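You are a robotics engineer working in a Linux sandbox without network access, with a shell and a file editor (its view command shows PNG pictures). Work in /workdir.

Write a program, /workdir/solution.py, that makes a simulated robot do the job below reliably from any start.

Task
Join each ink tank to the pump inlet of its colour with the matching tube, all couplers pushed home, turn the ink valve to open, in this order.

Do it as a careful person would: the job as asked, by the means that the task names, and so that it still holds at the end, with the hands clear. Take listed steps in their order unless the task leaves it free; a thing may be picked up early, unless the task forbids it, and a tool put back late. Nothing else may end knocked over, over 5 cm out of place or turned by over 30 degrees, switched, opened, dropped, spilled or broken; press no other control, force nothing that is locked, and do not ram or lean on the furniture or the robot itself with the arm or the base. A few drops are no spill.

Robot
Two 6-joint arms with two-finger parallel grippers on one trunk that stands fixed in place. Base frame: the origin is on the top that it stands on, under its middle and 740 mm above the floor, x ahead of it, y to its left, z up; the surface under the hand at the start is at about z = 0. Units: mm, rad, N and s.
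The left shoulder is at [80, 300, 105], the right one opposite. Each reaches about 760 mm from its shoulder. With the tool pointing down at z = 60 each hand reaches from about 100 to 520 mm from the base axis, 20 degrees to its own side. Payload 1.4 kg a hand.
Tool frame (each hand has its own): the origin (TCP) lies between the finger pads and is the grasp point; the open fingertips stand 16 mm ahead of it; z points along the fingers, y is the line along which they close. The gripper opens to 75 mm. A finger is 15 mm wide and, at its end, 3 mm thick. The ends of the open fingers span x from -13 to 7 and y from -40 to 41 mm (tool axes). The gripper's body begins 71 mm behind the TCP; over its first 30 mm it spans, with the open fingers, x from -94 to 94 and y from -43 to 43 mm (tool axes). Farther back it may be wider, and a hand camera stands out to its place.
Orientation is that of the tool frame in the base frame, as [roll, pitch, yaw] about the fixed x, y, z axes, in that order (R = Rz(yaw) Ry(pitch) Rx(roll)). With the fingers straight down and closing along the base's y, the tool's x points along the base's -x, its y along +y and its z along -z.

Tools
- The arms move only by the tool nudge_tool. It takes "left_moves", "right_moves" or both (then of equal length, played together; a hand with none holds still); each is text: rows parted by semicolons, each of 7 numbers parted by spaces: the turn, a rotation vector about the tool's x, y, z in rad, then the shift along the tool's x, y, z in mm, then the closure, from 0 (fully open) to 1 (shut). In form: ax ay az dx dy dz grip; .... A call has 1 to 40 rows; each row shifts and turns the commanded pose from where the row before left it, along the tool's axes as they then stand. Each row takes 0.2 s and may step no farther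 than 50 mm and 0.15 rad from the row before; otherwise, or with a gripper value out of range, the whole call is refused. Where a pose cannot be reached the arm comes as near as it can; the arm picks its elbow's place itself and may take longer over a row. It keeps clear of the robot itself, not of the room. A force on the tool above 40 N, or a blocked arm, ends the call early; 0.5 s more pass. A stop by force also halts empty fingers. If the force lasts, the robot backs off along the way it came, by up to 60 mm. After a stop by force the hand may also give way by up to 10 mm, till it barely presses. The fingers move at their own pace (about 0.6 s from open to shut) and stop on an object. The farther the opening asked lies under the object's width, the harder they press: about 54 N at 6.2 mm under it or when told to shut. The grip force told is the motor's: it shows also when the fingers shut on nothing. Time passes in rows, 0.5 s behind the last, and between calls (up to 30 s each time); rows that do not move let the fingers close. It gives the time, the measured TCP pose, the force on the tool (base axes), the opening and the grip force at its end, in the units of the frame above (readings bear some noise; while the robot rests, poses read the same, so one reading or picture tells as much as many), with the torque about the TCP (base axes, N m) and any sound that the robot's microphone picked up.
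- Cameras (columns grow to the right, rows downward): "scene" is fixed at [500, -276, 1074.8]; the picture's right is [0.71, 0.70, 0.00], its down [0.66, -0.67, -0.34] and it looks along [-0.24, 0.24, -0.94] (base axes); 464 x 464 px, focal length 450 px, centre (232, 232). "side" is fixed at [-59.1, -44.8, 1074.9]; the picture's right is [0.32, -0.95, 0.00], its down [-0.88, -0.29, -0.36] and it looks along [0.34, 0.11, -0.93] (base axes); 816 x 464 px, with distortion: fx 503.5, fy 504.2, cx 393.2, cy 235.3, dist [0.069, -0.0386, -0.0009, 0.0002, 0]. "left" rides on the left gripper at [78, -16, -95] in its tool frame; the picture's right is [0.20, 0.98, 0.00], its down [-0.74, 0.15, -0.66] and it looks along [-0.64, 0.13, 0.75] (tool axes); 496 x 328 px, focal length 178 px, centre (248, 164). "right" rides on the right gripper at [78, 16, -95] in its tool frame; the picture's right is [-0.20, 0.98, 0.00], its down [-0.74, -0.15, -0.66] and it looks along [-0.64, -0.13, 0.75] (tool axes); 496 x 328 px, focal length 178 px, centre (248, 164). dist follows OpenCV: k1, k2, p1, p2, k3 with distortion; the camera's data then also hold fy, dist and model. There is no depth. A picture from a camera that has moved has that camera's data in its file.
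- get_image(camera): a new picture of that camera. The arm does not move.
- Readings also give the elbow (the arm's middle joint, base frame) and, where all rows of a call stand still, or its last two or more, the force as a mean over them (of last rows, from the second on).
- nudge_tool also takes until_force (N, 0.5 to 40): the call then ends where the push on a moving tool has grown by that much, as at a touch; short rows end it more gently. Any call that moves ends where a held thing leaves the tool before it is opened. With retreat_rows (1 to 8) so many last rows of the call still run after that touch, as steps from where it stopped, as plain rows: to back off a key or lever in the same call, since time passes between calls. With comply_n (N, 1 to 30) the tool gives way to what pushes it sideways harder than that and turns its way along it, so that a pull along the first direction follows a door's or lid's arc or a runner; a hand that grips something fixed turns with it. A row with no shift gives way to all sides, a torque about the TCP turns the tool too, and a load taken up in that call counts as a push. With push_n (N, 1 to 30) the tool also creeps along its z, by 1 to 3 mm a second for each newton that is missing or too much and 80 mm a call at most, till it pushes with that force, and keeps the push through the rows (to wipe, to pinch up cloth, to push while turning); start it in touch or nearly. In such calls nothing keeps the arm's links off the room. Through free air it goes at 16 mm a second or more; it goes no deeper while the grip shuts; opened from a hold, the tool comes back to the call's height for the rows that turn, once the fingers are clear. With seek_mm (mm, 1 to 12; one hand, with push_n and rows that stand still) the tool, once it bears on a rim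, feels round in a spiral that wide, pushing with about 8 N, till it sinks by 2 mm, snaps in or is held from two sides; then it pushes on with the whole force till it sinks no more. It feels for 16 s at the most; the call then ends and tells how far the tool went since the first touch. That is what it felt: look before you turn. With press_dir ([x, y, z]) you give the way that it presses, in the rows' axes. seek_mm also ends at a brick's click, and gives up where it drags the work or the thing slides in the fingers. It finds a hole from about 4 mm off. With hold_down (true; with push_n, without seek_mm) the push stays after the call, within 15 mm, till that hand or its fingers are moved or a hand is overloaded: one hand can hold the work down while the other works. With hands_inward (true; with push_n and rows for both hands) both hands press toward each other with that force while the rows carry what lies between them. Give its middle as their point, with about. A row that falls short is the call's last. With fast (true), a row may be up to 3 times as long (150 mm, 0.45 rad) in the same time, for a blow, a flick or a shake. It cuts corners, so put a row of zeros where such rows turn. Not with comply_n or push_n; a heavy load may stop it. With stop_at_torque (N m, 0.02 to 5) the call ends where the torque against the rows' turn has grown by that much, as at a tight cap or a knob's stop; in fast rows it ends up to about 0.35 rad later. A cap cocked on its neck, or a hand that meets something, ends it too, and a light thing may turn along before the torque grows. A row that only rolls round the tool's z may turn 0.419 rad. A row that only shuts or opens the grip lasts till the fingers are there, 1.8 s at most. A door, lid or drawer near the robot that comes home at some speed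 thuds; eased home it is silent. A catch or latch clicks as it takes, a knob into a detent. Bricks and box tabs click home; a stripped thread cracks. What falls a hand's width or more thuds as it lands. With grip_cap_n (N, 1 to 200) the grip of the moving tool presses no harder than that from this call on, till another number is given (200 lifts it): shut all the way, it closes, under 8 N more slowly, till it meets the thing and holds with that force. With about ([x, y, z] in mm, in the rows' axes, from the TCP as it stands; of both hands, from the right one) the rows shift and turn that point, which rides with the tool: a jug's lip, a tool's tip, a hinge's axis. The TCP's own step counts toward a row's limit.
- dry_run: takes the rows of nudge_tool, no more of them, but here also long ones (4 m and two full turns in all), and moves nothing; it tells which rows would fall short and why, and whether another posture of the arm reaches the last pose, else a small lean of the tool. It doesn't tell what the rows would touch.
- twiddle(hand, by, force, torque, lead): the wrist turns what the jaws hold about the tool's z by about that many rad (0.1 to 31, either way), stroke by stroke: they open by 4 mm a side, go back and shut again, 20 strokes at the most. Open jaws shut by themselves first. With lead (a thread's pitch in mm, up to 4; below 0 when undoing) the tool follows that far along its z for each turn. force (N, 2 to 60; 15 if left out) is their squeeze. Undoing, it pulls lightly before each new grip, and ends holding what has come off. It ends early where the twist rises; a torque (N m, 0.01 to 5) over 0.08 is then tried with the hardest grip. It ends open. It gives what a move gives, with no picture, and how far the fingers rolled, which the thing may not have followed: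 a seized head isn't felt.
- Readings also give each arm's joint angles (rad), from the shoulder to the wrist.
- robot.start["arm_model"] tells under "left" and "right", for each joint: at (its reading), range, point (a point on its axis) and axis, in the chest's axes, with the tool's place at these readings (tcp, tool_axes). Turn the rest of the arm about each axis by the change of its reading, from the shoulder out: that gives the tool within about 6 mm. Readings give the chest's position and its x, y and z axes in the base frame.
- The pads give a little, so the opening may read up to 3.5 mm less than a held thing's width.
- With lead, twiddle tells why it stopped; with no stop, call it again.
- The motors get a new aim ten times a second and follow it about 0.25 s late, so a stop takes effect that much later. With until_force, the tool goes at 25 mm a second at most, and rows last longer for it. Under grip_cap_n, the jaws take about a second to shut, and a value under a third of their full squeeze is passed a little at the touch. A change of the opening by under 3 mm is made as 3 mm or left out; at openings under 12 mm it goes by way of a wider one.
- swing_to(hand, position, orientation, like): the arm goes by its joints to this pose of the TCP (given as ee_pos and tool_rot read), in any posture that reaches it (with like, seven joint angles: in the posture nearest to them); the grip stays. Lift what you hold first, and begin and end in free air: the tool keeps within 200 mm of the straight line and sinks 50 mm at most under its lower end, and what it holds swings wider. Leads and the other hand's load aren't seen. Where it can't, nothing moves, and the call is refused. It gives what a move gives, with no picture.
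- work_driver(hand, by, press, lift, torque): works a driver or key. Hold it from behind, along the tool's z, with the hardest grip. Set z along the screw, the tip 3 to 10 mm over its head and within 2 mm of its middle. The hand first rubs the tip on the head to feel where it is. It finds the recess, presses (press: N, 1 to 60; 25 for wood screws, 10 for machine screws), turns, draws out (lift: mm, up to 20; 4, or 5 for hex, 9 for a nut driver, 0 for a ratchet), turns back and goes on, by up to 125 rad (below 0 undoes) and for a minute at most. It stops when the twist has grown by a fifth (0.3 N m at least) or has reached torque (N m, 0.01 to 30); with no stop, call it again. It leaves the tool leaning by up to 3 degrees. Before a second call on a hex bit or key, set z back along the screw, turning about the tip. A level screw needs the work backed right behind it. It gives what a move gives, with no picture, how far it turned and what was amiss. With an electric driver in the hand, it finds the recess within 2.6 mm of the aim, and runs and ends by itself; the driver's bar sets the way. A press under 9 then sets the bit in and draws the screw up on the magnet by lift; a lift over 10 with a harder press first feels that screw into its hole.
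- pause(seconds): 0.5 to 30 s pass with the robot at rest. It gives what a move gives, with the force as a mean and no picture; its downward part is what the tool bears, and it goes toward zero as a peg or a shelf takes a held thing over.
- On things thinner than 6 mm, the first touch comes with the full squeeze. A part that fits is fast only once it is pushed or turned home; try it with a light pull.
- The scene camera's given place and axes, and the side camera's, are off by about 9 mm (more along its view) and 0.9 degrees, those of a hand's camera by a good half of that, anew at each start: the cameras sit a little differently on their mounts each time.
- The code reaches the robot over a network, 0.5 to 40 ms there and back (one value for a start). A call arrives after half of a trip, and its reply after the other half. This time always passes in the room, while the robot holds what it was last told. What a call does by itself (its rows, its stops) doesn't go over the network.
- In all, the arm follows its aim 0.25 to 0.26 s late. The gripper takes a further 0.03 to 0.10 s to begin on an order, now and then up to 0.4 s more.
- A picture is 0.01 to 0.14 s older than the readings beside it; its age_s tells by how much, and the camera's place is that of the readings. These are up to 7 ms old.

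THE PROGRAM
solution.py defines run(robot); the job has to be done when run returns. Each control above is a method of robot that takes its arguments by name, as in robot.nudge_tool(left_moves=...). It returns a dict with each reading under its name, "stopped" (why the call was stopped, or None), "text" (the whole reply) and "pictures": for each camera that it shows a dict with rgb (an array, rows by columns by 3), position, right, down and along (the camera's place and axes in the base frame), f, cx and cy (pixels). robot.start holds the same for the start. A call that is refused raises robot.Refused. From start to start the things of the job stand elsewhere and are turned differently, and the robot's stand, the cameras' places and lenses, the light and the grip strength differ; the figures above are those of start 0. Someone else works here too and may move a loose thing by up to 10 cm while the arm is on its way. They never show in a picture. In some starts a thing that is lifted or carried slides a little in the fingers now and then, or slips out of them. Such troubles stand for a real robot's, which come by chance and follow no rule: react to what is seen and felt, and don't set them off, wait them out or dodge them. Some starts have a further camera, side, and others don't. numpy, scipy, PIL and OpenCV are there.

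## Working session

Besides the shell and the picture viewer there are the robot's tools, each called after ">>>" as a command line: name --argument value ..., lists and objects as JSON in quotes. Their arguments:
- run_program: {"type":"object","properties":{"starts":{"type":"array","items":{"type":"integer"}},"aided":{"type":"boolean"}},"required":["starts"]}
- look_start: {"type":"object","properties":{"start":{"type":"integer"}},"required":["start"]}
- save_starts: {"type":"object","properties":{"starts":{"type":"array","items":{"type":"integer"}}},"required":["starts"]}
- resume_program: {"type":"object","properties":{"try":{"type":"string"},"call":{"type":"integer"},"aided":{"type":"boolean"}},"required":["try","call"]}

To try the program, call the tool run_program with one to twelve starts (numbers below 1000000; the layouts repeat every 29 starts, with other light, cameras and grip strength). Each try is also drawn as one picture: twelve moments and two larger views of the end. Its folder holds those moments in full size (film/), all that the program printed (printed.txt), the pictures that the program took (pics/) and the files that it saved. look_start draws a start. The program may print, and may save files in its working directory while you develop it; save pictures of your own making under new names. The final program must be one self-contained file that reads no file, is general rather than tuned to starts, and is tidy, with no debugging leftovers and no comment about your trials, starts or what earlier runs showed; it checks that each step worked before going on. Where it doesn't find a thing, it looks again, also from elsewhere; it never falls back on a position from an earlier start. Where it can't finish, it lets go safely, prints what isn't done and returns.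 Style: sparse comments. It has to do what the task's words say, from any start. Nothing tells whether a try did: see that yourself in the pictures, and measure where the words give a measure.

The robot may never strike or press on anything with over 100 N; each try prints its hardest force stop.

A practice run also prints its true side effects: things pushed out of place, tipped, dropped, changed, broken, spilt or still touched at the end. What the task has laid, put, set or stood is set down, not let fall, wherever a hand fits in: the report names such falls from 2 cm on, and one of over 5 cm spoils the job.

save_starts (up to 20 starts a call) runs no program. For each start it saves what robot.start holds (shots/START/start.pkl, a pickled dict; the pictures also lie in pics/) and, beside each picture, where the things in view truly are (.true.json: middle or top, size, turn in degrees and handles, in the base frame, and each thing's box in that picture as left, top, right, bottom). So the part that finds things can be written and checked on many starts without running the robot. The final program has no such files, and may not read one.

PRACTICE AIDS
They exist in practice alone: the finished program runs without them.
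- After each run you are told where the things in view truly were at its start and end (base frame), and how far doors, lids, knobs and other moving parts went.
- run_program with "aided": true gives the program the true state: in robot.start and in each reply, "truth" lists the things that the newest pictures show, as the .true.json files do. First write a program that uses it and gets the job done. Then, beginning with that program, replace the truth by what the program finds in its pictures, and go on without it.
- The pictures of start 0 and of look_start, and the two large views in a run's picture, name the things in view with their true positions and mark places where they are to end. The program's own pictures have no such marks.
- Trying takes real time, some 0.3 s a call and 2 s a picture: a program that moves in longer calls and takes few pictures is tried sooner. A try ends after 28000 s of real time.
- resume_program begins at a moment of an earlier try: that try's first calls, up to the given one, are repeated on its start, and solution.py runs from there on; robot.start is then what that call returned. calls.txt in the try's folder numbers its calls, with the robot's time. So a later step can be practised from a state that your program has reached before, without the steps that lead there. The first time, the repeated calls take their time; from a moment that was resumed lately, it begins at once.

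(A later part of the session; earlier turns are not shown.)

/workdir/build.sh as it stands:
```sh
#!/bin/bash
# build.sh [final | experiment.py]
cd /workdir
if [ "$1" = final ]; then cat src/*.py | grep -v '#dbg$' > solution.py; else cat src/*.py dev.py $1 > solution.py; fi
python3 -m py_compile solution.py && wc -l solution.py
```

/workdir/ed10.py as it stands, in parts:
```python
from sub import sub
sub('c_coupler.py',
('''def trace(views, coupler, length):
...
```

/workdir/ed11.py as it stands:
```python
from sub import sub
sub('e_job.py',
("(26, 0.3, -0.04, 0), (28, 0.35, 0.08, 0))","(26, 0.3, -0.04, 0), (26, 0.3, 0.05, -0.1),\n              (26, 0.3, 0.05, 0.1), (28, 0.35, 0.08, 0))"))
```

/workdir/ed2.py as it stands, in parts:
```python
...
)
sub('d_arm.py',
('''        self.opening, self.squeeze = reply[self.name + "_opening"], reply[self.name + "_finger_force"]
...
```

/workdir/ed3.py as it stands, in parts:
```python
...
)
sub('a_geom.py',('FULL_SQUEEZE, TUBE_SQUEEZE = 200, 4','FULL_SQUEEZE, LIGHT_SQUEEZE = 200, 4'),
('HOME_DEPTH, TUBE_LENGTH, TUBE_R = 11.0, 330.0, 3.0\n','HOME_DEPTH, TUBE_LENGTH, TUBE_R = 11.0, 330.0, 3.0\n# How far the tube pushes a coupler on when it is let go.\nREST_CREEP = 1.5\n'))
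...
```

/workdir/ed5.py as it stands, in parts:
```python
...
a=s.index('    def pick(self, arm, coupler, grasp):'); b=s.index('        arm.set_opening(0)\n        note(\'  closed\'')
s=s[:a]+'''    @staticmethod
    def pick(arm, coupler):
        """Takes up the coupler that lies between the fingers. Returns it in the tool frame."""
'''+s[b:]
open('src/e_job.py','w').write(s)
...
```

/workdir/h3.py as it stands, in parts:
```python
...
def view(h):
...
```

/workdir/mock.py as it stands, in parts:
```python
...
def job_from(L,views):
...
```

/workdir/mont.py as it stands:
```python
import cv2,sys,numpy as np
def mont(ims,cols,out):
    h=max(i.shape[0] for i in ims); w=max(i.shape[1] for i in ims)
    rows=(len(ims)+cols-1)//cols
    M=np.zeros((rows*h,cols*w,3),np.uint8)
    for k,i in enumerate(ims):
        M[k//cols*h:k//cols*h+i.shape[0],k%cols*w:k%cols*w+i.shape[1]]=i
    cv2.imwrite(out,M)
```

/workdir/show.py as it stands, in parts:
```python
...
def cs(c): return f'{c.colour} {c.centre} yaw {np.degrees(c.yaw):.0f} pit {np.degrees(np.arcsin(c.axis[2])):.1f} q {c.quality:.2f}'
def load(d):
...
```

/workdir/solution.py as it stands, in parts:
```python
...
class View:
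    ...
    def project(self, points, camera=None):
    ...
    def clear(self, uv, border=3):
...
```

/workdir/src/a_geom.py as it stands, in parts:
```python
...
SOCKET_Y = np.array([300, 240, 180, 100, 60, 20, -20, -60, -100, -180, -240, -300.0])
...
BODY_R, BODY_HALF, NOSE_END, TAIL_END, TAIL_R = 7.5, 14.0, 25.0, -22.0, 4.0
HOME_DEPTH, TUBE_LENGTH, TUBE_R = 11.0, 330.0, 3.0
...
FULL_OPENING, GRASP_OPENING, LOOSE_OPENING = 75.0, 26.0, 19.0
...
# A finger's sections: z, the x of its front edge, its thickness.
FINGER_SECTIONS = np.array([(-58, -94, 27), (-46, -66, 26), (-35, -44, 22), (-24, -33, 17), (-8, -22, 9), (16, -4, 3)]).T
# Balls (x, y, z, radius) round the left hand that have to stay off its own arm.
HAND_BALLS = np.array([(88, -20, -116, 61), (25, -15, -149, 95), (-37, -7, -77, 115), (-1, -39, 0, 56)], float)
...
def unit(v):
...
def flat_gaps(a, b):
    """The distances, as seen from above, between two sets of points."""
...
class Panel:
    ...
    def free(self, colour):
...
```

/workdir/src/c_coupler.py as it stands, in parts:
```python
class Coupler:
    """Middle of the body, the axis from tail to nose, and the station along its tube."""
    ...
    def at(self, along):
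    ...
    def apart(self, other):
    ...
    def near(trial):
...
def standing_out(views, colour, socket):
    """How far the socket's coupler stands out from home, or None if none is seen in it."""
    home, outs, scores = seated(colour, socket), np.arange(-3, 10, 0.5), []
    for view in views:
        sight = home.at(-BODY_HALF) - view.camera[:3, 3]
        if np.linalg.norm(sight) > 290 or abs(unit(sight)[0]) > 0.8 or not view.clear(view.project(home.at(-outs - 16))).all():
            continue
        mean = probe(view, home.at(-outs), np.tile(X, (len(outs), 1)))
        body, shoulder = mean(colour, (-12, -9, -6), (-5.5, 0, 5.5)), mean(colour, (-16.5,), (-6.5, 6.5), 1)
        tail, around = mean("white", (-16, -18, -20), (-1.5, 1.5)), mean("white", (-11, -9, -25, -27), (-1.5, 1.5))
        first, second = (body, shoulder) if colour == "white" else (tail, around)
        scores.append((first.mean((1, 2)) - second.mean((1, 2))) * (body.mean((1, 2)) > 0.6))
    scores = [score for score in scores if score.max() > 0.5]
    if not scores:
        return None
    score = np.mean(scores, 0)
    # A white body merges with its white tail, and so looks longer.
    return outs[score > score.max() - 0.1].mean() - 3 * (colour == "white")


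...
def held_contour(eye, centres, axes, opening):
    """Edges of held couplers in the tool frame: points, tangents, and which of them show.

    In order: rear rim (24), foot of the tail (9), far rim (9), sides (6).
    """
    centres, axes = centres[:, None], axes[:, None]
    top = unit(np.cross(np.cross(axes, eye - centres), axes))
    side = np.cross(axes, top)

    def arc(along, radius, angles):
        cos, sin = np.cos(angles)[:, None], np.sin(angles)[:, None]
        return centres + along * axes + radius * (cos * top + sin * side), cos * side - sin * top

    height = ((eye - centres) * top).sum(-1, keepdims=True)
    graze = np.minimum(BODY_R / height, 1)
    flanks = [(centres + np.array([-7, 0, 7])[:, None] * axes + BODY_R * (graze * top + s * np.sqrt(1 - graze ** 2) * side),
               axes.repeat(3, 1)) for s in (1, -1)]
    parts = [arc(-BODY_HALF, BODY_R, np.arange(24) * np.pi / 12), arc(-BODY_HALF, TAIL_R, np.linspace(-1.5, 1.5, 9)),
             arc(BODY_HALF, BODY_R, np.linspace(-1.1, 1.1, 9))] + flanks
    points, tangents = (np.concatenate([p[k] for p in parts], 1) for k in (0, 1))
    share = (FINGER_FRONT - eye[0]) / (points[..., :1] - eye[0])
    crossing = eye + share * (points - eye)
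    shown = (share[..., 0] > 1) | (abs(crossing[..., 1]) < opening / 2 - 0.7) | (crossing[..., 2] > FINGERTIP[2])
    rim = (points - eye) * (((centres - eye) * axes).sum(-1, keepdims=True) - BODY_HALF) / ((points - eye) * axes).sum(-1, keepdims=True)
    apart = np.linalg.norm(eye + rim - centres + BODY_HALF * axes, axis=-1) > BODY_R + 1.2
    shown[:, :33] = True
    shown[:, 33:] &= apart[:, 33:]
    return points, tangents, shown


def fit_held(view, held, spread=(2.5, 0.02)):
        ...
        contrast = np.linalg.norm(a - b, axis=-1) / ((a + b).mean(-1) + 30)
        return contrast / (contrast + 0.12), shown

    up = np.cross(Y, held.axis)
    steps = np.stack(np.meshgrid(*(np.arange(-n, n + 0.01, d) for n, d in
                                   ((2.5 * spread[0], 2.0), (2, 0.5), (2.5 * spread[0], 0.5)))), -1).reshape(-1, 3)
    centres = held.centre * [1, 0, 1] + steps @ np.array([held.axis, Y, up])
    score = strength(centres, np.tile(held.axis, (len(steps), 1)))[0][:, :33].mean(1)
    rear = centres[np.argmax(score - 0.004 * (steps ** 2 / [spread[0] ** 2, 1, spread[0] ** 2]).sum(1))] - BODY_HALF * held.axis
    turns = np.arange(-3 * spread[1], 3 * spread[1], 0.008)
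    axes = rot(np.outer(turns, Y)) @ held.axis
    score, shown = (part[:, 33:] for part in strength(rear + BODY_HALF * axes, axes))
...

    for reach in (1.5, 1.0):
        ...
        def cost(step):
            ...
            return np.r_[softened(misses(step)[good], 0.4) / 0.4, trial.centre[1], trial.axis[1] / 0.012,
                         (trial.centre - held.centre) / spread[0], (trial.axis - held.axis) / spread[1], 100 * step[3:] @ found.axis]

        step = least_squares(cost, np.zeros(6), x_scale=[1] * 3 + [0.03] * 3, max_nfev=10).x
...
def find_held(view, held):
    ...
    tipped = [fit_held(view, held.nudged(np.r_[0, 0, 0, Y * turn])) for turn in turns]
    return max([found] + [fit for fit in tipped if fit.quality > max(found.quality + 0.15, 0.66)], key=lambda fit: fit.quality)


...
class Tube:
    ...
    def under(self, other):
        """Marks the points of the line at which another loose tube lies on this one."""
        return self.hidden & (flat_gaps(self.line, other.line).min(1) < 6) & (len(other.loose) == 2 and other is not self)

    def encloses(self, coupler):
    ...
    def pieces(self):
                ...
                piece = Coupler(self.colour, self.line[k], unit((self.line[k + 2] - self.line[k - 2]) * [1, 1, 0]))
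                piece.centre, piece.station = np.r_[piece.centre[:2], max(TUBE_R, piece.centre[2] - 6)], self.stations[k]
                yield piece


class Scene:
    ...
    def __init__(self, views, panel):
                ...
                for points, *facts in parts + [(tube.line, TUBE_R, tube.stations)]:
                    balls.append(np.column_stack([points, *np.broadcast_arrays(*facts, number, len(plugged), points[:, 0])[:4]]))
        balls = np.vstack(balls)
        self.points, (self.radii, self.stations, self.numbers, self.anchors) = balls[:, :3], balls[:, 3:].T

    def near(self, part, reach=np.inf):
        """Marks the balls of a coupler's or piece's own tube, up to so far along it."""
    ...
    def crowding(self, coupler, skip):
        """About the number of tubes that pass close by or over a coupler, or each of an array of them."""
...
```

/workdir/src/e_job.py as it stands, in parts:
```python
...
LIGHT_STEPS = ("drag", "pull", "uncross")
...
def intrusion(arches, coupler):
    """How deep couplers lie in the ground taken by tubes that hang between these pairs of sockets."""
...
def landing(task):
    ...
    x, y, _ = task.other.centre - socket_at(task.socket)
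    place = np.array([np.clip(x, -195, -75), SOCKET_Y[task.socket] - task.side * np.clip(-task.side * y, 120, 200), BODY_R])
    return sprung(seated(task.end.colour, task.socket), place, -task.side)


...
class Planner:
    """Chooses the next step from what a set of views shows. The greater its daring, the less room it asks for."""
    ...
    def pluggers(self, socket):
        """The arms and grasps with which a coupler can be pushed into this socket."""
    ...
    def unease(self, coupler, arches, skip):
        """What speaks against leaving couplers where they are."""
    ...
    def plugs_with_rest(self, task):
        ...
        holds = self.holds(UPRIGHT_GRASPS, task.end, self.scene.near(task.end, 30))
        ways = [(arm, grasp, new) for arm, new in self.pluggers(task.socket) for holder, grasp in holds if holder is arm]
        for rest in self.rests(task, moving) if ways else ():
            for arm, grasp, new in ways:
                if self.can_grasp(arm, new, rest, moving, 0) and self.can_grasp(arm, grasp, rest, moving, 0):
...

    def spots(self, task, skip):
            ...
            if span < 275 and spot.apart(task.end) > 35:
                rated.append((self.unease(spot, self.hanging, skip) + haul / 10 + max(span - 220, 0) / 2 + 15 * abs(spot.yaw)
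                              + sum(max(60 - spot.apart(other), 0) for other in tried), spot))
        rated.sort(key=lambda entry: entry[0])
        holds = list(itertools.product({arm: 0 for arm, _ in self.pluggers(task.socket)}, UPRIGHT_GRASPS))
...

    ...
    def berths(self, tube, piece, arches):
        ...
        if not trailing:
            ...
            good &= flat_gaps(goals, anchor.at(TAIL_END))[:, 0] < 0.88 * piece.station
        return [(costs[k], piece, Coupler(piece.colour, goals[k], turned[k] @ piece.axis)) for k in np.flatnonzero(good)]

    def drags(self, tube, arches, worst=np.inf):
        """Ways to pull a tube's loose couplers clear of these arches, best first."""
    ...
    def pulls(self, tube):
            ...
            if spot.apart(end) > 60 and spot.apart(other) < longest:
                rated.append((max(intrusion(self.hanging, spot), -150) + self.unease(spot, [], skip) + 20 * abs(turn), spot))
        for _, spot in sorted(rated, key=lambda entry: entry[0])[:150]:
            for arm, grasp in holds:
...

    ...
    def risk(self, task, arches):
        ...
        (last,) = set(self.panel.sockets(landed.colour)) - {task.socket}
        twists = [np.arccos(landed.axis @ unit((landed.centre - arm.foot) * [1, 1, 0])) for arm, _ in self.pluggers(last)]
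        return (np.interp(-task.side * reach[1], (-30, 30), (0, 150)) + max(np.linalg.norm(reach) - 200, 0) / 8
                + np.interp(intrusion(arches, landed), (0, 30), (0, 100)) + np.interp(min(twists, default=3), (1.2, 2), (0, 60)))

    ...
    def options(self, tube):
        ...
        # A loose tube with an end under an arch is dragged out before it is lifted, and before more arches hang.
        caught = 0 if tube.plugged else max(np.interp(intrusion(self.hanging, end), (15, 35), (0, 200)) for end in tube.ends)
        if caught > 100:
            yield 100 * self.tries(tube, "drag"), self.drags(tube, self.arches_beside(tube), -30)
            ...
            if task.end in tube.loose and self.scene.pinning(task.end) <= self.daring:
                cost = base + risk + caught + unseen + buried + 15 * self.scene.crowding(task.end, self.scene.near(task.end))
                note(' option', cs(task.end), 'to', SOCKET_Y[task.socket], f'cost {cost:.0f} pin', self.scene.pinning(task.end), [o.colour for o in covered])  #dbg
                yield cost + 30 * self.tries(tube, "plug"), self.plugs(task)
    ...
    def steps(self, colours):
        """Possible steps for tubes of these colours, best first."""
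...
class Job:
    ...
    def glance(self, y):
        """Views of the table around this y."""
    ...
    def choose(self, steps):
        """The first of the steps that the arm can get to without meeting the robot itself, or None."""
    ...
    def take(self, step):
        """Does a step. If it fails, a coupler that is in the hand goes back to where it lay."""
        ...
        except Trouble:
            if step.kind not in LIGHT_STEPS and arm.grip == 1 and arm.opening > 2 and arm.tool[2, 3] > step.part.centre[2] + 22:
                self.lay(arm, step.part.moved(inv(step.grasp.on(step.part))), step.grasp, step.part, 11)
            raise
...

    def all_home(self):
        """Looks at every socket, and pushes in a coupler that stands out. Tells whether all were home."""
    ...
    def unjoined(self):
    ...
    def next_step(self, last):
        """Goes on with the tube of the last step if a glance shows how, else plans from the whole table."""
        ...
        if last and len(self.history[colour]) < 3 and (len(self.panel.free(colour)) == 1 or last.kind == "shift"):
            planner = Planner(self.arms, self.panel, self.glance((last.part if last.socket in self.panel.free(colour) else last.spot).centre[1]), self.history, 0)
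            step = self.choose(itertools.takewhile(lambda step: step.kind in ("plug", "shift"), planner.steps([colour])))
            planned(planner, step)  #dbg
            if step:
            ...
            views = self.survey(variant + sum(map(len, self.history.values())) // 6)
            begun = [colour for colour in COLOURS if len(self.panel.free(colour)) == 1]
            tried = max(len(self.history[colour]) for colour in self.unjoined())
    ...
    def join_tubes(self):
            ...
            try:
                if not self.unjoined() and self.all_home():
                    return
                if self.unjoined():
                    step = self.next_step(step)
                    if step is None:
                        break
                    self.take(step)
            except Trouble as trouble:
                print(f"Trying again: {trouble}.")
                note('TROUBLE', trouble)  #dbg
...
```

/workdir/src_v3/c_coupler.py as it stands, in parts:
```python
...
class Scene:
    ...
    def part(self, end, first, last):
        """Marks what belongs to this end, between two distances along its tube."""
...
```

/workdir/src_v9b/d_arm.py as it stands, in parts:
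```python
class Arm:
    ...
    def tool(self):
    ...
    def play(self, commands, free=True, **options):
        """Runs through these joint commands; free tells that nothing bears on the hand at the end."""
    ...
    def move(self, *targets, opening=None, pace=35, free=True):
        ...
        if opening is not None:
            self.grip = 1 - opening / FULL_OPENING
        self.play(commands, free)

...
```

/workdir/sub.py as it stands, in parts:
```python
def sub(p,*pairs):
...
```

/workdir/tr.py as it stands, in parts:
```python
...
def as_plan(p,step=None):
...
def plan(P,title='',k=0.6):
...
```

```bash
cd /workdir; cat > ed.py <<'E'
from sub import sub
sub('a_geom.py',('''FINGER_SECTIONS = np.array([(-58, -94, 27), (-46, -66, 26), (-35, -44, 22), (-24, -33, 17), (-8, -22, 9), (16, -4, 3)]).T''',
'''FINGER_SECTIONS = np.array([(-58, -94, 27), (-46, -66, 26), (-35, -44, 22),
                            (-24, -33, 17), (-8, -22, 9), (16, -4, 3)]).T'''))
sub('c_coupler.py',
('''        sight = home.at(-BODY_HALF) - view.camera[:3, 3]
        if np.linalg.norm(sight) > 290 or abs(unit(sight)[0]) > 0.8 or not view.clear(view.project(home.at(-outs - 16))).all():
''','''        sight, tails = home.at(-BODY_HALF) - view.camera[:3, 3], view.project(home.at(-outs - 16))
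        if np.linalg.norm(sight) > 290 or abs(unit(sight)[0]) > 0.8 or not view.clear(tails).all():
'''),
('''    flanks = [(centres + np.array([-7, 0, 7])[:, None] * axes + BODY_R * (graze * top + s * np.sqrt(1 - graze ** 2) * side),
               axes.repeat(3, 1)) for s in (1, -1)]
''','''    spine = centres + np.array([-7, 0, 7])[:, None] * axes
    flanks = [(spine + BODY_R * (graze * top + s * np.sqrt(1 - graze ** 2) * side), axes.repeat(3, 1)) for s in (1, -1)]
'''),
('''    rim = (points - eye) * (((centres - eye) * axes).sum(-1, keepdims=True) - BODY_HALF) / ((points - eye) * axes).sum(-1, keepdims=True)
''','''    depth = ((centres - eye) * axes).sum(-1, keepdims=True) - BODY_HALF
    rim = (points - eye) * depth / ((points - eye) * axes).sum(-1, keepdims=True)
'''),
('''    rear = centres[np.argmax(score - 0.004 * (steps ** 2 / [spread[0] ** 2, 1, spread[0] ** 2]).sum(1))] - BODY_HALF * held.axis
''','''    score = score - 0.004 * (steps ** 2 / [spread[0] ** 2, 1, spread[0] ** 2]).sum(1)
    rear = centres[np.argmax(score)] - BODY_HALF * held.axis
'''),
('''(trial.axis - held.axis) / spread[1], 100 * step[3:] @ found.axis]''','''(trial.axis - held.axis) / spread[1],
                         100 * step[3:] @ found.axis]'''),
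('''    return max([found] + [fit for fit in tipped if fit.quality > max(found.quality + 0.15, 0.66)], key=lambda fit: fit.quality)
''','''    better = [fit for fit in tipped if fit.quality > max(found.quality + 0.15, 0.66)]
    return max([found] + better, key=lambda fit: fit.quality)
'''),
('''        return self.hidden & (flat_gaps(self.line, other.line).min(1) < 6) & (len(other.loose) == 2 and other is not self)
''','''        close = flat_gaps(self.line, other.line).min(1) < 6
        return self.hidden & close & (len(other.loose) == 2 and other is not self)
'''),
('''                piece.centre, piece.station = np.r_[piece.centre[:2], max(TUBE_R, piece.centre[2] - 6)], self.stations[k]
''','''                piece.centre = np.r_[piece.centre[:2], max(TUBE_R, piece.centre[2] - 6)]
                piece.station = self.stations[k]
'''),
('''                    balls.append(np.column_stack([points, *np.broadcast_arrays(*facts, number, len(plugged), points[:, 0])[:4]]))
''','''                    columns = [np.broadcast_to(fact, len(points)) for fact in (*facts, number, len(plugged))]
                    balls.append(np.column_stack([points, *columns]))
'''))
sub('d_arm.py',('''        self.grip = 1 - opening / FULL_OPENING
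        self.play([self.command]''','''        self.grip = max(1 - opening / FULL_OPENING, 0)
        self.play([self.command]'''))
sub('e_job.py',
('''    place = np.array([np.clip(x, -195, -75), SOCKET_Y[task.socket] - task.side * np.clip(-task.side * y, 120, 200), BODY_R])
''','''    aside = task.side * np.clip(-task.side * y, 120, 200)
    place = np.array([np.clip(x, -195, -75), SOCKET_Y[task.socket] - aside, BODY_R])
'''),
('''        ways = [(arm, grasp, new) for arm, new in self.pluggers(task.socket) for holder, grasp in holds if holder is arm]
''','''        ways = [(arm, grasp, new) for arm, new in self.pluggers(task.socket)
                for holder, grasp in holds if holder is arm]
'''),
('''                rated.append((self.unease(spot, self.hanging, skip) + haul / 10 + max(span - 220, 0) / 2 + 15 * abs(spot.yaw)
                              + sum(max(60 - spot.apart(other), 0) for other in tried), spot))
''','''                cost = self.unease(spot, self.hanging, skip) + haul / 10 + max(span - 220, 0) / 2 + 15 * abs(spot.yaw)
                rated.append((cost + sum(max(60 - spot.apart(other), 0) for other in tried), spot))
'''),
('''        return [(costs[k], piece, Coupler(piece.colour, goals[k], turned[k] @ piece.axis)) for k in np.flatnonzero(good)]
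''','''        return [(costs[k], piece, Coupler(piece.colour, goals[k], turned[k] @ piece.axis))
                for k in np.flatnonzero(good)]
'''),
('''                rated.append((max(intrusion(self.hanging, spot), -150) + self.unease(spot, [], skip) + 20 * abs(turn), spot))
''','''                cost = max(intrusion(self.hanging, spot), -150) + self.unease(spot, [], skip) + 20 * abs(turn)
                rated.append((cost, spot))
'''),
('''        twists = [np.arccos(landed.axis @ unit((landed.centre - arm.foot) * [1, 1, 0])) for arm, _ in self.pluggers(last)]
''','''        twist = min((np.arccos(landed.axis @ unit((landed.centre - arm.foot) * [1, 1, 0]))
                     for arm, _ in self.pluggers(last)), default=3)
'''),("np.interp(min(twists, default=3), (1.2, 2), (0, 60)))","np.interp(twist, (1.2, 2), (0, 60)))"),
('''        caught = 0 if tube.plugged else max(np.interp(intrusion(self.hanging, end), (15, 35), (0, 200)) for end in tube.ends)
''','''        deepest = max(intrusion(self.hanging, end) for end in tube.ends)
        caught = 0 if tube.plugged else np.interp(deepest, (15, 35), (0, 200))
'''),
('''                cost = base + risk + caught + unseen + buried + 15 * self.scene.crowding(task.end, self.scene.near(task.end))
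''','''                crowded = 15 * self.scene.crowding(task.end, self.scene.near(task.end))
                cost = base + risk + caught + unseen + buried + crowded
'''),
('''            if step.kind not in LIGHT_STEPS and arm.grip == 1 and arm.opening > 2 and arm.tool[2, 3] > step.part.centre[2] + 22:
''','''            holding = step.kind not in LIGHT_STEPS and arm.grip == 1 and arm.opening > 2
            if holding and arm.tool[2, 3] > step.part.centre[2] + 22:
'''),
('''            planner = Planner(self.arms, self.panel, self.glance((last.part if last.socket in self.panel.free(colour) else last.spot).centre[1]), self.history, 0)
            step = self.choose(itertools.takewhile(lambda step: step.kind in ("plug", "shift"), planner.steps([colour])))
''','''            likely = last.part if last.socket in self.panel.free(colour) else last.spot
            planner = Planner(self.arms, self.panel, self.glance(likely.centre[1]), self.history, 0)
            step = self.choose(itertools.takewhile(lambda way: way.kind in ("plug", "shift"), planner.steps([colour])))
'''),
('''            begun = [colour''','''            if not self.unjoined():
                break
            begun = [colour'''),
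('''                if not self.unjoined() and self.all_home():
                    return
                if self.unjoined():
                    step = self.next_step(step)
                    if step is None:
                        break
                    self.take(step)
            except Trouble as trouble:
''','''                if not self.unjoined() and self.all_home():
                    return
                step = self.next_step(step) if self.unjoined() else None
                if step:
                    self.take(step)
                elif self.unjoined():
                    break
            except (Trouble, np.linalg.LinAlgError) as trouble:
'''))
E
python3 ed.py; ./build.sh final; awk 'length>120{print FNR": "length}' solution.py; python3 x5.py 24 2 4 1 0; sed -n 60,229p src/c_coupler.py
```

```text
2125 solution.py
0 [('black', 'cyan', [121, 141], ''), ('white', 'cyan', [129, 137], '')] | plug yellow was plug yellow 3.6
1 [('black', 'cyan', [165, 173], ''), ('black', 'white', [205, 213], ''), ('yellow', 'green', [181, 189], '')] | plug cyan was drag black 3.5
2 [('cyan', 'magenta', [157, 165], ''), ('cyan', 'white', [197, 209], ''), ('yellow', 'green', [177, 185], ''), ('white', 'cyan', [241, 254], '')] | uncross cyan was drag black 3.7
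4 [('yellow', 'black', [72, 76], 'BURIED')] | drag black was drag black 4.3
24 [('yellow', 'green', [185, 193], ''), ('green', 'yellow', [237, 258], '')] | uncross yellow was drag black 3.3
        return (sample(view.map(kind), uv) * view.clear(uv, 0)).reshape(len(centres), len(sides), -1)

    return mean


def lying_score(view, colour, centres, axes):
    """How well a coupler of this colour, at each of these places, explains the picture."""
    mean = probe(view, centres, axes)
    body = mean(colour, (-11, -5, 0, 6, 12), (-5, 0, 5)).mean((1, 2))
    flanks = mean(colour, (-11, -4, 4, 11), (-10.5, 10.5)).mean((1, 2))
    ends = mean(colour, (-17.5, 17.5), (-6.5, 6.5), 1).mean((1, 2))
    tube = (mean(colour, (-27, -31, -35), (-1.5, 0, 1.5)).max(1) - mean(colour, (29, 33, 37), (0,))[:, 0]).mean(1)
    tail = (mean("white", (-18, -20), (-1.5, 1.5)) - mean("white", (18, 20), (-1.5, 1.5), 0.5)).mean((1, 2))
    return body - 0.7 * flanks - 0.4 * ends + 0.2 * tube + 0.2 * tail


def best_lying(view, colour, centre, yaws, along, across):
    yaw, ahead, aside = (np.ravel(g) for g in np.meshgrid(yaws, along, across))
    axes = np.c_[np.cos(yaw), np.sin(yaw), 0 * yaw]
    centres = centre + ahead[:, None] * axes + aside[:, None] * np.cross(Z, axes)
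    score = lying_score(view, colour, centres, axes)
    best = score.argmax()
    return Coupler(colour, centres[best], axes[best], score[best])


def fit_coupler(view, coupler, priors, reaches=(4, 2.5, 2)):
    """Fits the silhouettes of body and tail. The quality is the share of the body's that is seen."""
    colour = coupler.colour

    def body_edge(inner, outer):
        good = likeness(inner, colour) - likeness(outer, colour) > 0.45
        if colour == "black":
            good |= (likeness(inner, colour) > 0.5) & (outer[..., 2] > inner[..., 2] + 0.3)
        return good

    def tail_edge(inner, outer):
        return (likeness(inner, "neutral") > 0.5) & (likeness(outer, "white") < likeness(inner, "white") - 0.4)

    for reach in reaches:
        offsets, normals, _ = coupler.outline(view, BODY, 64)
        tail_offsets, tail_normals, tail_hull = coupler.outline(view, TAIL, 24)
        uv, tail_uv = view.project(coupler.centre + offsets), view.project(coupler.centre + tail_offsets)
        hull = tail_hull.astype(np.float32)
        usable = np.array([cv2.pointPolygonTest(hull, tuple(map(float, p)), True) < -1 for p in uv])
        usable &= view.clear(uv)
        found, seen = view.edges(uv, normals, reach, body_edge, 2)
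        found &= usable
        tail_found, tail_seen = view.edges(tail_uv, tail_normals, min(reach, 2.5), tail_edge, 1.5)
        tail_found &= (view.camera[:3, 3] - coupler.centre) @ coupler.axis > 0
        tail_found &= view.clear(tail_uv)
        offsets, normals, seen = (np.r_[a[found], b[tail_found]] for a, b in
                                  ((offsets, tail_offsets), (normals, tail_normals), (seen, tail_seen)))
        if len(offsets) < 12:
            return Coupler(colour, coupler.centre, coupler.axis)

        def misses(step):
            return ((view.project(coupler.centre + step[:3] + offsets @ rot(step[3:]).T) - seen) * normals).sum(1)

        def cost(step):
            return np.r_[softened(misses(step), reach / 4) / 0.6, priors(coupler.nudged(step)),
                         100 * step[3:] @ coupler.axis]

        step = least_squares(cost, np.zeros(6), x_scale=[1] * 3 + [0.03] * 3, max_nfev=12).x
        close = abs(misses(step)) < 0.9
        coupler = coupler.nudged(step)
    coupler.quality = close[:found.sum()].sum() / max(usable.sum(), 40)
    return coupler


def on_table(coupler):
    return [(coupler.centre[2] - BODY_R) / 1.2, coupler.axis[2] / 0.04]


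def lying_couplers(view, colour, limits):
    """The couplers of a colour that lie within limits (x0, x1, y0, y1) on the table."""
    x, y = np.arange(limits[0], limits[1], 1.5), np.arange(limits[2], limits[3], 1.5)
    grid = np.stack(np.meshgrid(x, y, BODY_R, indexing="ij"), -1)[:, :, 0]
    uv = view.project(grid)
    eye = view.camera[:3, 3]
    near = (np.linalg.norm(grid - eye, axis=-1) < 380) & ((grid - eye) @ view.camera[:3, 2] > 40)
    blobs = cv2.GaussianBlur(sample(view.map(colour), uv) * view.clear(uv, 0) * near, (0, 0), 3)
    blobs = blobs - 0.5 * cv2.GaussianBlur(blobs, (0, 0), 10)
    peaks = np.argwhere((blobs == cv2.dilate(blobs, np.ones((9, 9)))) & (blobs > 0.42))
    found = []
    for peak in sorted(map(tuple, peaks), key=lambda p: -blobs[p])[:10]:
        rough = best_lying(view, colour, grid[peak], np.arange(24) * np.pi / 12, np.arange(-9, 10, 3), (-2, 0, 2))
        rough = best_lying(view, colour, rough.centre, rough.yaw + np.arange(-3, 4) * 0.06,
                           np.arange(-2, 3), (-1, 0, 1))
        if rough.quality < 0.6:
            continue
        coupler = fit_coupler(view, rough, on_table, (2.5, 2))
        if coupler.quality > 0.35 and coupler.axis @ rough.axis > 0.92 and coupler.apart(rough) < 10:
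            coupler.quality *= rough.quality
            found.append(coupler)
    return distinct(found)


def distinct(couplers):
    kept = []
    for coupler in sorted(couplers, key=lambda c: -c.quality):
        if all(coupler.apart(other) > 14 for other in kept):
            kept.append(coupler)
    return kept


def fused(sightings, start):
    """One coupler from (eye, fit, error) sightings, each of which tells directions but hardly range."""
    eyes, errors = np.array([s[0] for s in sightings]), np.array([s[2] for s in sightings])[:, None]
    sights = unit(np.array([s[1].centre for s in sightings]) - eyes)
    normals = np.cross(sights, [s[1].axis for s in sightings])

    def cost(step):
        trial = start.nudged(step)
        misses = np.c_[np.cross(trial.centre - eyes, sights), 40 * normals @ trial.axis] / errors
        return np.r_[softened(misses.ravel(), 2), softened(np.array(on_table(trial)), 1.2),
                     100 * step[3:] @ start.axis]

    coupler = start.nudged(least_squares(cost, np.zeros(6), x_scale=[1] * 3 + [0.03] * 3, max_nfev=15).x)
    coupler.sightings, coupler.quality = sightings, sum(s[1].quality for s in sightings)
    return coupler


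def nose_first(views, coupler):
    """How much better the views fit the coupler as it is than turned end for end."""
    centres, both = np.tile(coupler.centre, (2, 1)), np.array([coupler.axis, -coupler.axis])
    leads = [-np.diff(lying_score(view, coupler.colour, centres, both))[0] for view in views]
    lead = np.average(leads, weights=[np.linalg.norm(view.camera[:3, 3] - coupler.centre) ** -2 for view in views])
    behind, ahead = (len(trace(views, Coupler(coupler.colour, coupler.centre, axis), 48)) for axis in both)
    # Close to the face there is no room for a tube on that side.
    return lead + 0.03 * (behind - ahead) + max(coupler.centre[0] + 38, 0) * coupler.axis[0] / 5


def find_couplers(views, colour):
    """The loose couplers of a colour that the views show, the surest first."""
    fits = [(view.camera[:3, 3], fit) for view in views for fit in lying_couplers(view, colour, TABLE_LIMITS)]
    found = []
    for best in distinct([fit for _, fit in fits]):
        group = [(eye, fit, 0.6 + np.linalg.norm(fit.centre - eye) / 200) for eye, fit in fits
                 if fit.apart(best) < 14 and abs(fit.axis @ best.axis) > 0.9]
        coupler = fused(group, best)
        if coupler.quality > 0.6:
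            coupler.axis = coupler.axis * (1 if nose_first(views, coupler) > 0 else -1)
            found.append(coupler)
    return distinct(found)


def refit(view, coupler):
    """The coupler as a closer view shows it, or None if it is not there."""
    def near(trial):
        return np.r_[(trial.centre - coupler.centre) / 3, (trial.axis - coupler.axis) / 0.05]

    fit = fit_coupler(view, coupler, near, (6, 4, 2.5, 2))
    note('   refit', cs(fit))  #dbg
    if fit.quality < 0.3:
        return None
    earlier = [(eye, seen, max(error, 1.2)) for eye, seen, error in coupler.sightings]
    return fused(earlier + [(view.camera[:3, 3], fit, 0.3)], fit)


def refit_piece(view, piece):
    """A length of tube as a closer view shows it, or None if it is not there."""
    turn, aside = (np.ravel(g) for g in np.meshgrid(np.arange(-0.3, 0.31, 0.1), np.arange(-24, 24.1)))
    centres, axes = piece.centre + np.outer(aside, np.cross(Z, piece.axis)), rot(np.outer(turn, Z)) @ piece.axis
    mean, alongs = probe(view, centres, axes), np.arange(-9, 10, 3)
    score = mean(piece.colour, alongs, (-1.5, 0, 1.5)).mean((1, 2)) - mean(piece.colour, alongs, (-7, 7)).mean((1, 2))
    good = score - abs(aside) / 150 > (score - abs(aside) / 150).max() - 0.03
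    if score.max() < 0.4:
        return None
    return Coupler(piece.colour, centres[good].mean(0), unit(axes[good].mean(0)), score.max())
```

```bash
cd /workdir; grep "STEP" runs/029_start1/out.txt | cut -c1-140 | head -8; cat > x7.py <<'E'
from tr import *
import show
S=pickle.load(open('first.pkl','rb'))
E,p=S[sys.argv[1]]
show.note=lambda *a: print(*a)
j=job_from(E,E); P=Planner(j.arms,j.panel,j.views,j.history,0)
st=next(P.steps(j.unjoined()),None); print(st.kind,cs(st.part),st.socket)
cv2.imwrite('v/a.png',np.vstack([plan(p,'old',1),plan(as_plan(P,st),'new',1)]))
E
python3 x7.py 029_start1 | cut -c1-140
```

```text
[47] STEP drag right black [-118.7  -30.2    3. ] yaw -32 pit 0.0 q 0.00 to False [0.1 0. ] black [-180.   -10.2    3. ] yaw -19 pit 0.0 q 0
[80] STEP plug right yellow [-111.1 -152.     7.7] yaw 31 pit 0.5 q 4.49 to -20.0 [0.6 0. ] yellow [ -78.2 -206.5    7.5] yaw -41 pit 0.0 q 
[111] STEP plug right yellow [ -73.4 -203.7    7.5] yaw -36 pit -0.0 q 3.49 to -300.0 [0.5 0. ] yellow [ -75.  -100.     7.5] yaw 41 pit 0.0
[192] STEP plug left cyan [-167.5  121.     7.6] yaw -7 pit -1.1 q 2.69 to 300.0 [0.7 0. ] cyan [-177.1  100.     7.5] yaw -76 pit 0.0 q 0.0
[223] STEP plug left cyan [-176.2   83.2    7.6] yaw -66 pit 0.6 q 2.33 to 60.0 [0.5 0. ] cyan [-75.  260.    7.5] yaw 41 pit 0.0 q 0.00 RES
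[277] STEP drag left magenta [-236.9  166.5    3. ] yaw 18 pit 0.0 q 0.00 to False [0.1 3.1] magenta [-300.   146.5    3. ] yaw 19 pit 0.0 q
[309] STEP drag right green [-148.7 -170.2    3. ] yaw 157 pit 0.0 q 0.00 to False [0.1 3.1] green [-220.  -130.2    3. ] yaw 150 pit 0.0 q 
[342] STEP plug right green [-178.7 -261.6    7.9] yaw -42 pit 0.1 q 1.97 to -240.0 [0.7 0. ] green [-140.3 -120.     7.5] yaw 66 pit 0.0 q 
 option black [-48.1  -2.8   7.2] yaw -36 pit -0.8 q 3.75 to 240.0 cost 555 pin 0 ['cyan', 'magenta']
 option black [-84.5 -54.4   7.4] yaw -37 pit 0.6 q 2.91 to 100.0 cost 692 pin 0 ['cyan', 'magenta']
 option cyan [-167.6  121.6    7.5] yaw -8 pit 0.0 q 2.74 to 300.0 cost 119 pin 0 []
 option cyan [-176.4   58.3    7.5] yaw -9 pit -0.1 q 3.25 to 60.0 cost 193 pin 0 []
 option magenta [-183.4  247.7    7.5] yaw 15 pit -0.0 q 3.54 to 180.0 cost 832 pin 0 ['black', 'cyan', 'white']
 option magenta [-166.1  186.3    7.4] yaw 15 pit -0.2 q 2.04 to 20.0 cost 754 pin 0 ['black', 'cyan', 'white']
 option yellow [-111.1 -152.     7.7] yaw 31 pit 0.2 q 4.17 to -20.0 cost 269 pin 0 ['black']
 option yellow [ -77.9 -206.6    7.7] yaw 30 pit 0.3 q 3.55 to -300.0 cost 269 pin 0 ['black']
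 option white [-135.6   17.2    7.7] yaw -9 pit -0.4 q 3.45 to -60.0 cost 676 pin 0 ['black', 'yellow']
 option white [-147.5  -46.3    7.4] yaw -10 pit 0.1 q 3.44 to -180.0 cost 544 pin 0 ['black', 'yellow']
 option green [-189.2 -260.1    7.8] yaw 31 pit -0.5 q 1.90 to -100.0 cost 413 pin 0 ['yellow']
 option green [-158.1 -315.7    7.8] yaw 30 pit -0.1 q 3.38 to -240.0 cost 506 pin 0 ['yellow']
plug cyan [-167.6  121.6    7.5] yaw -8 pit 0.0 q 2.74 0
```

View /workdir/v/a.png

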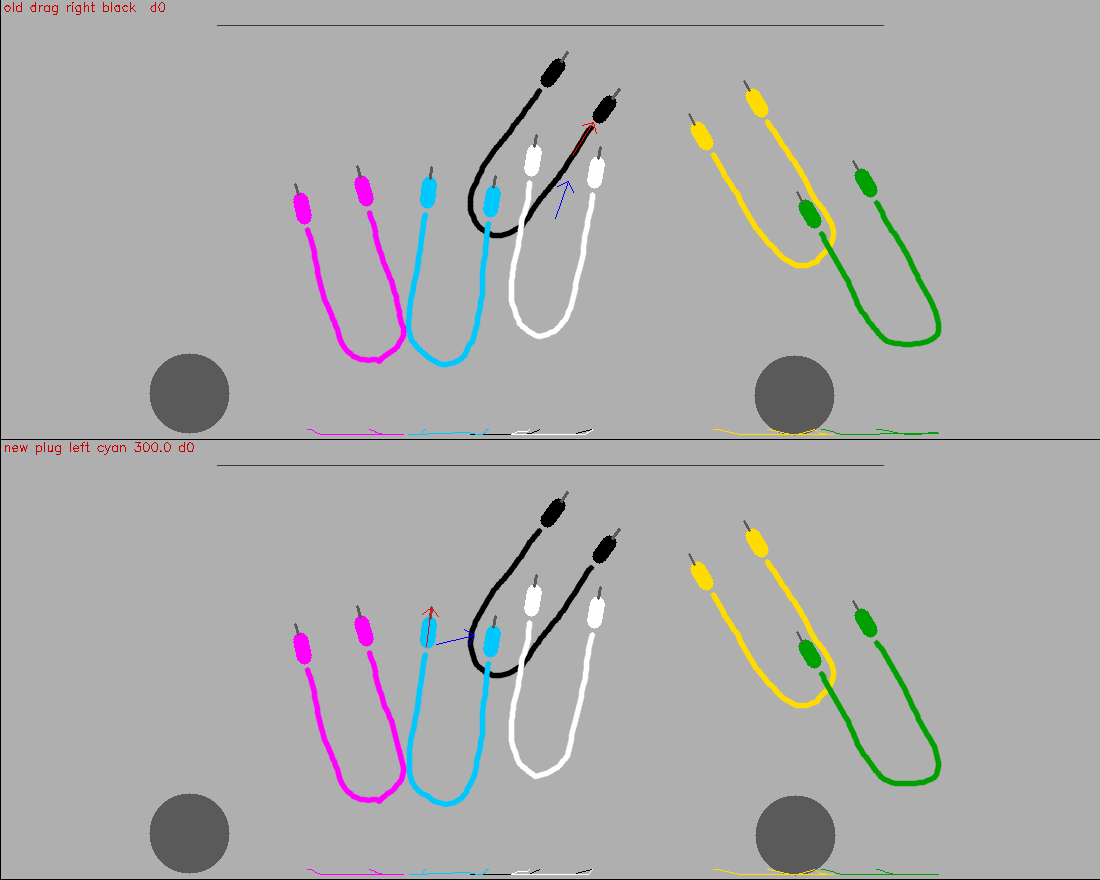

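```bash
cd /workdir; ./build.sh; rm -rf src_v10; cp -r src src_v10; df -h . | tail -1
```

```text
2207 solution.py
/dev/vda        252G  6.1G   76G   8% /
```

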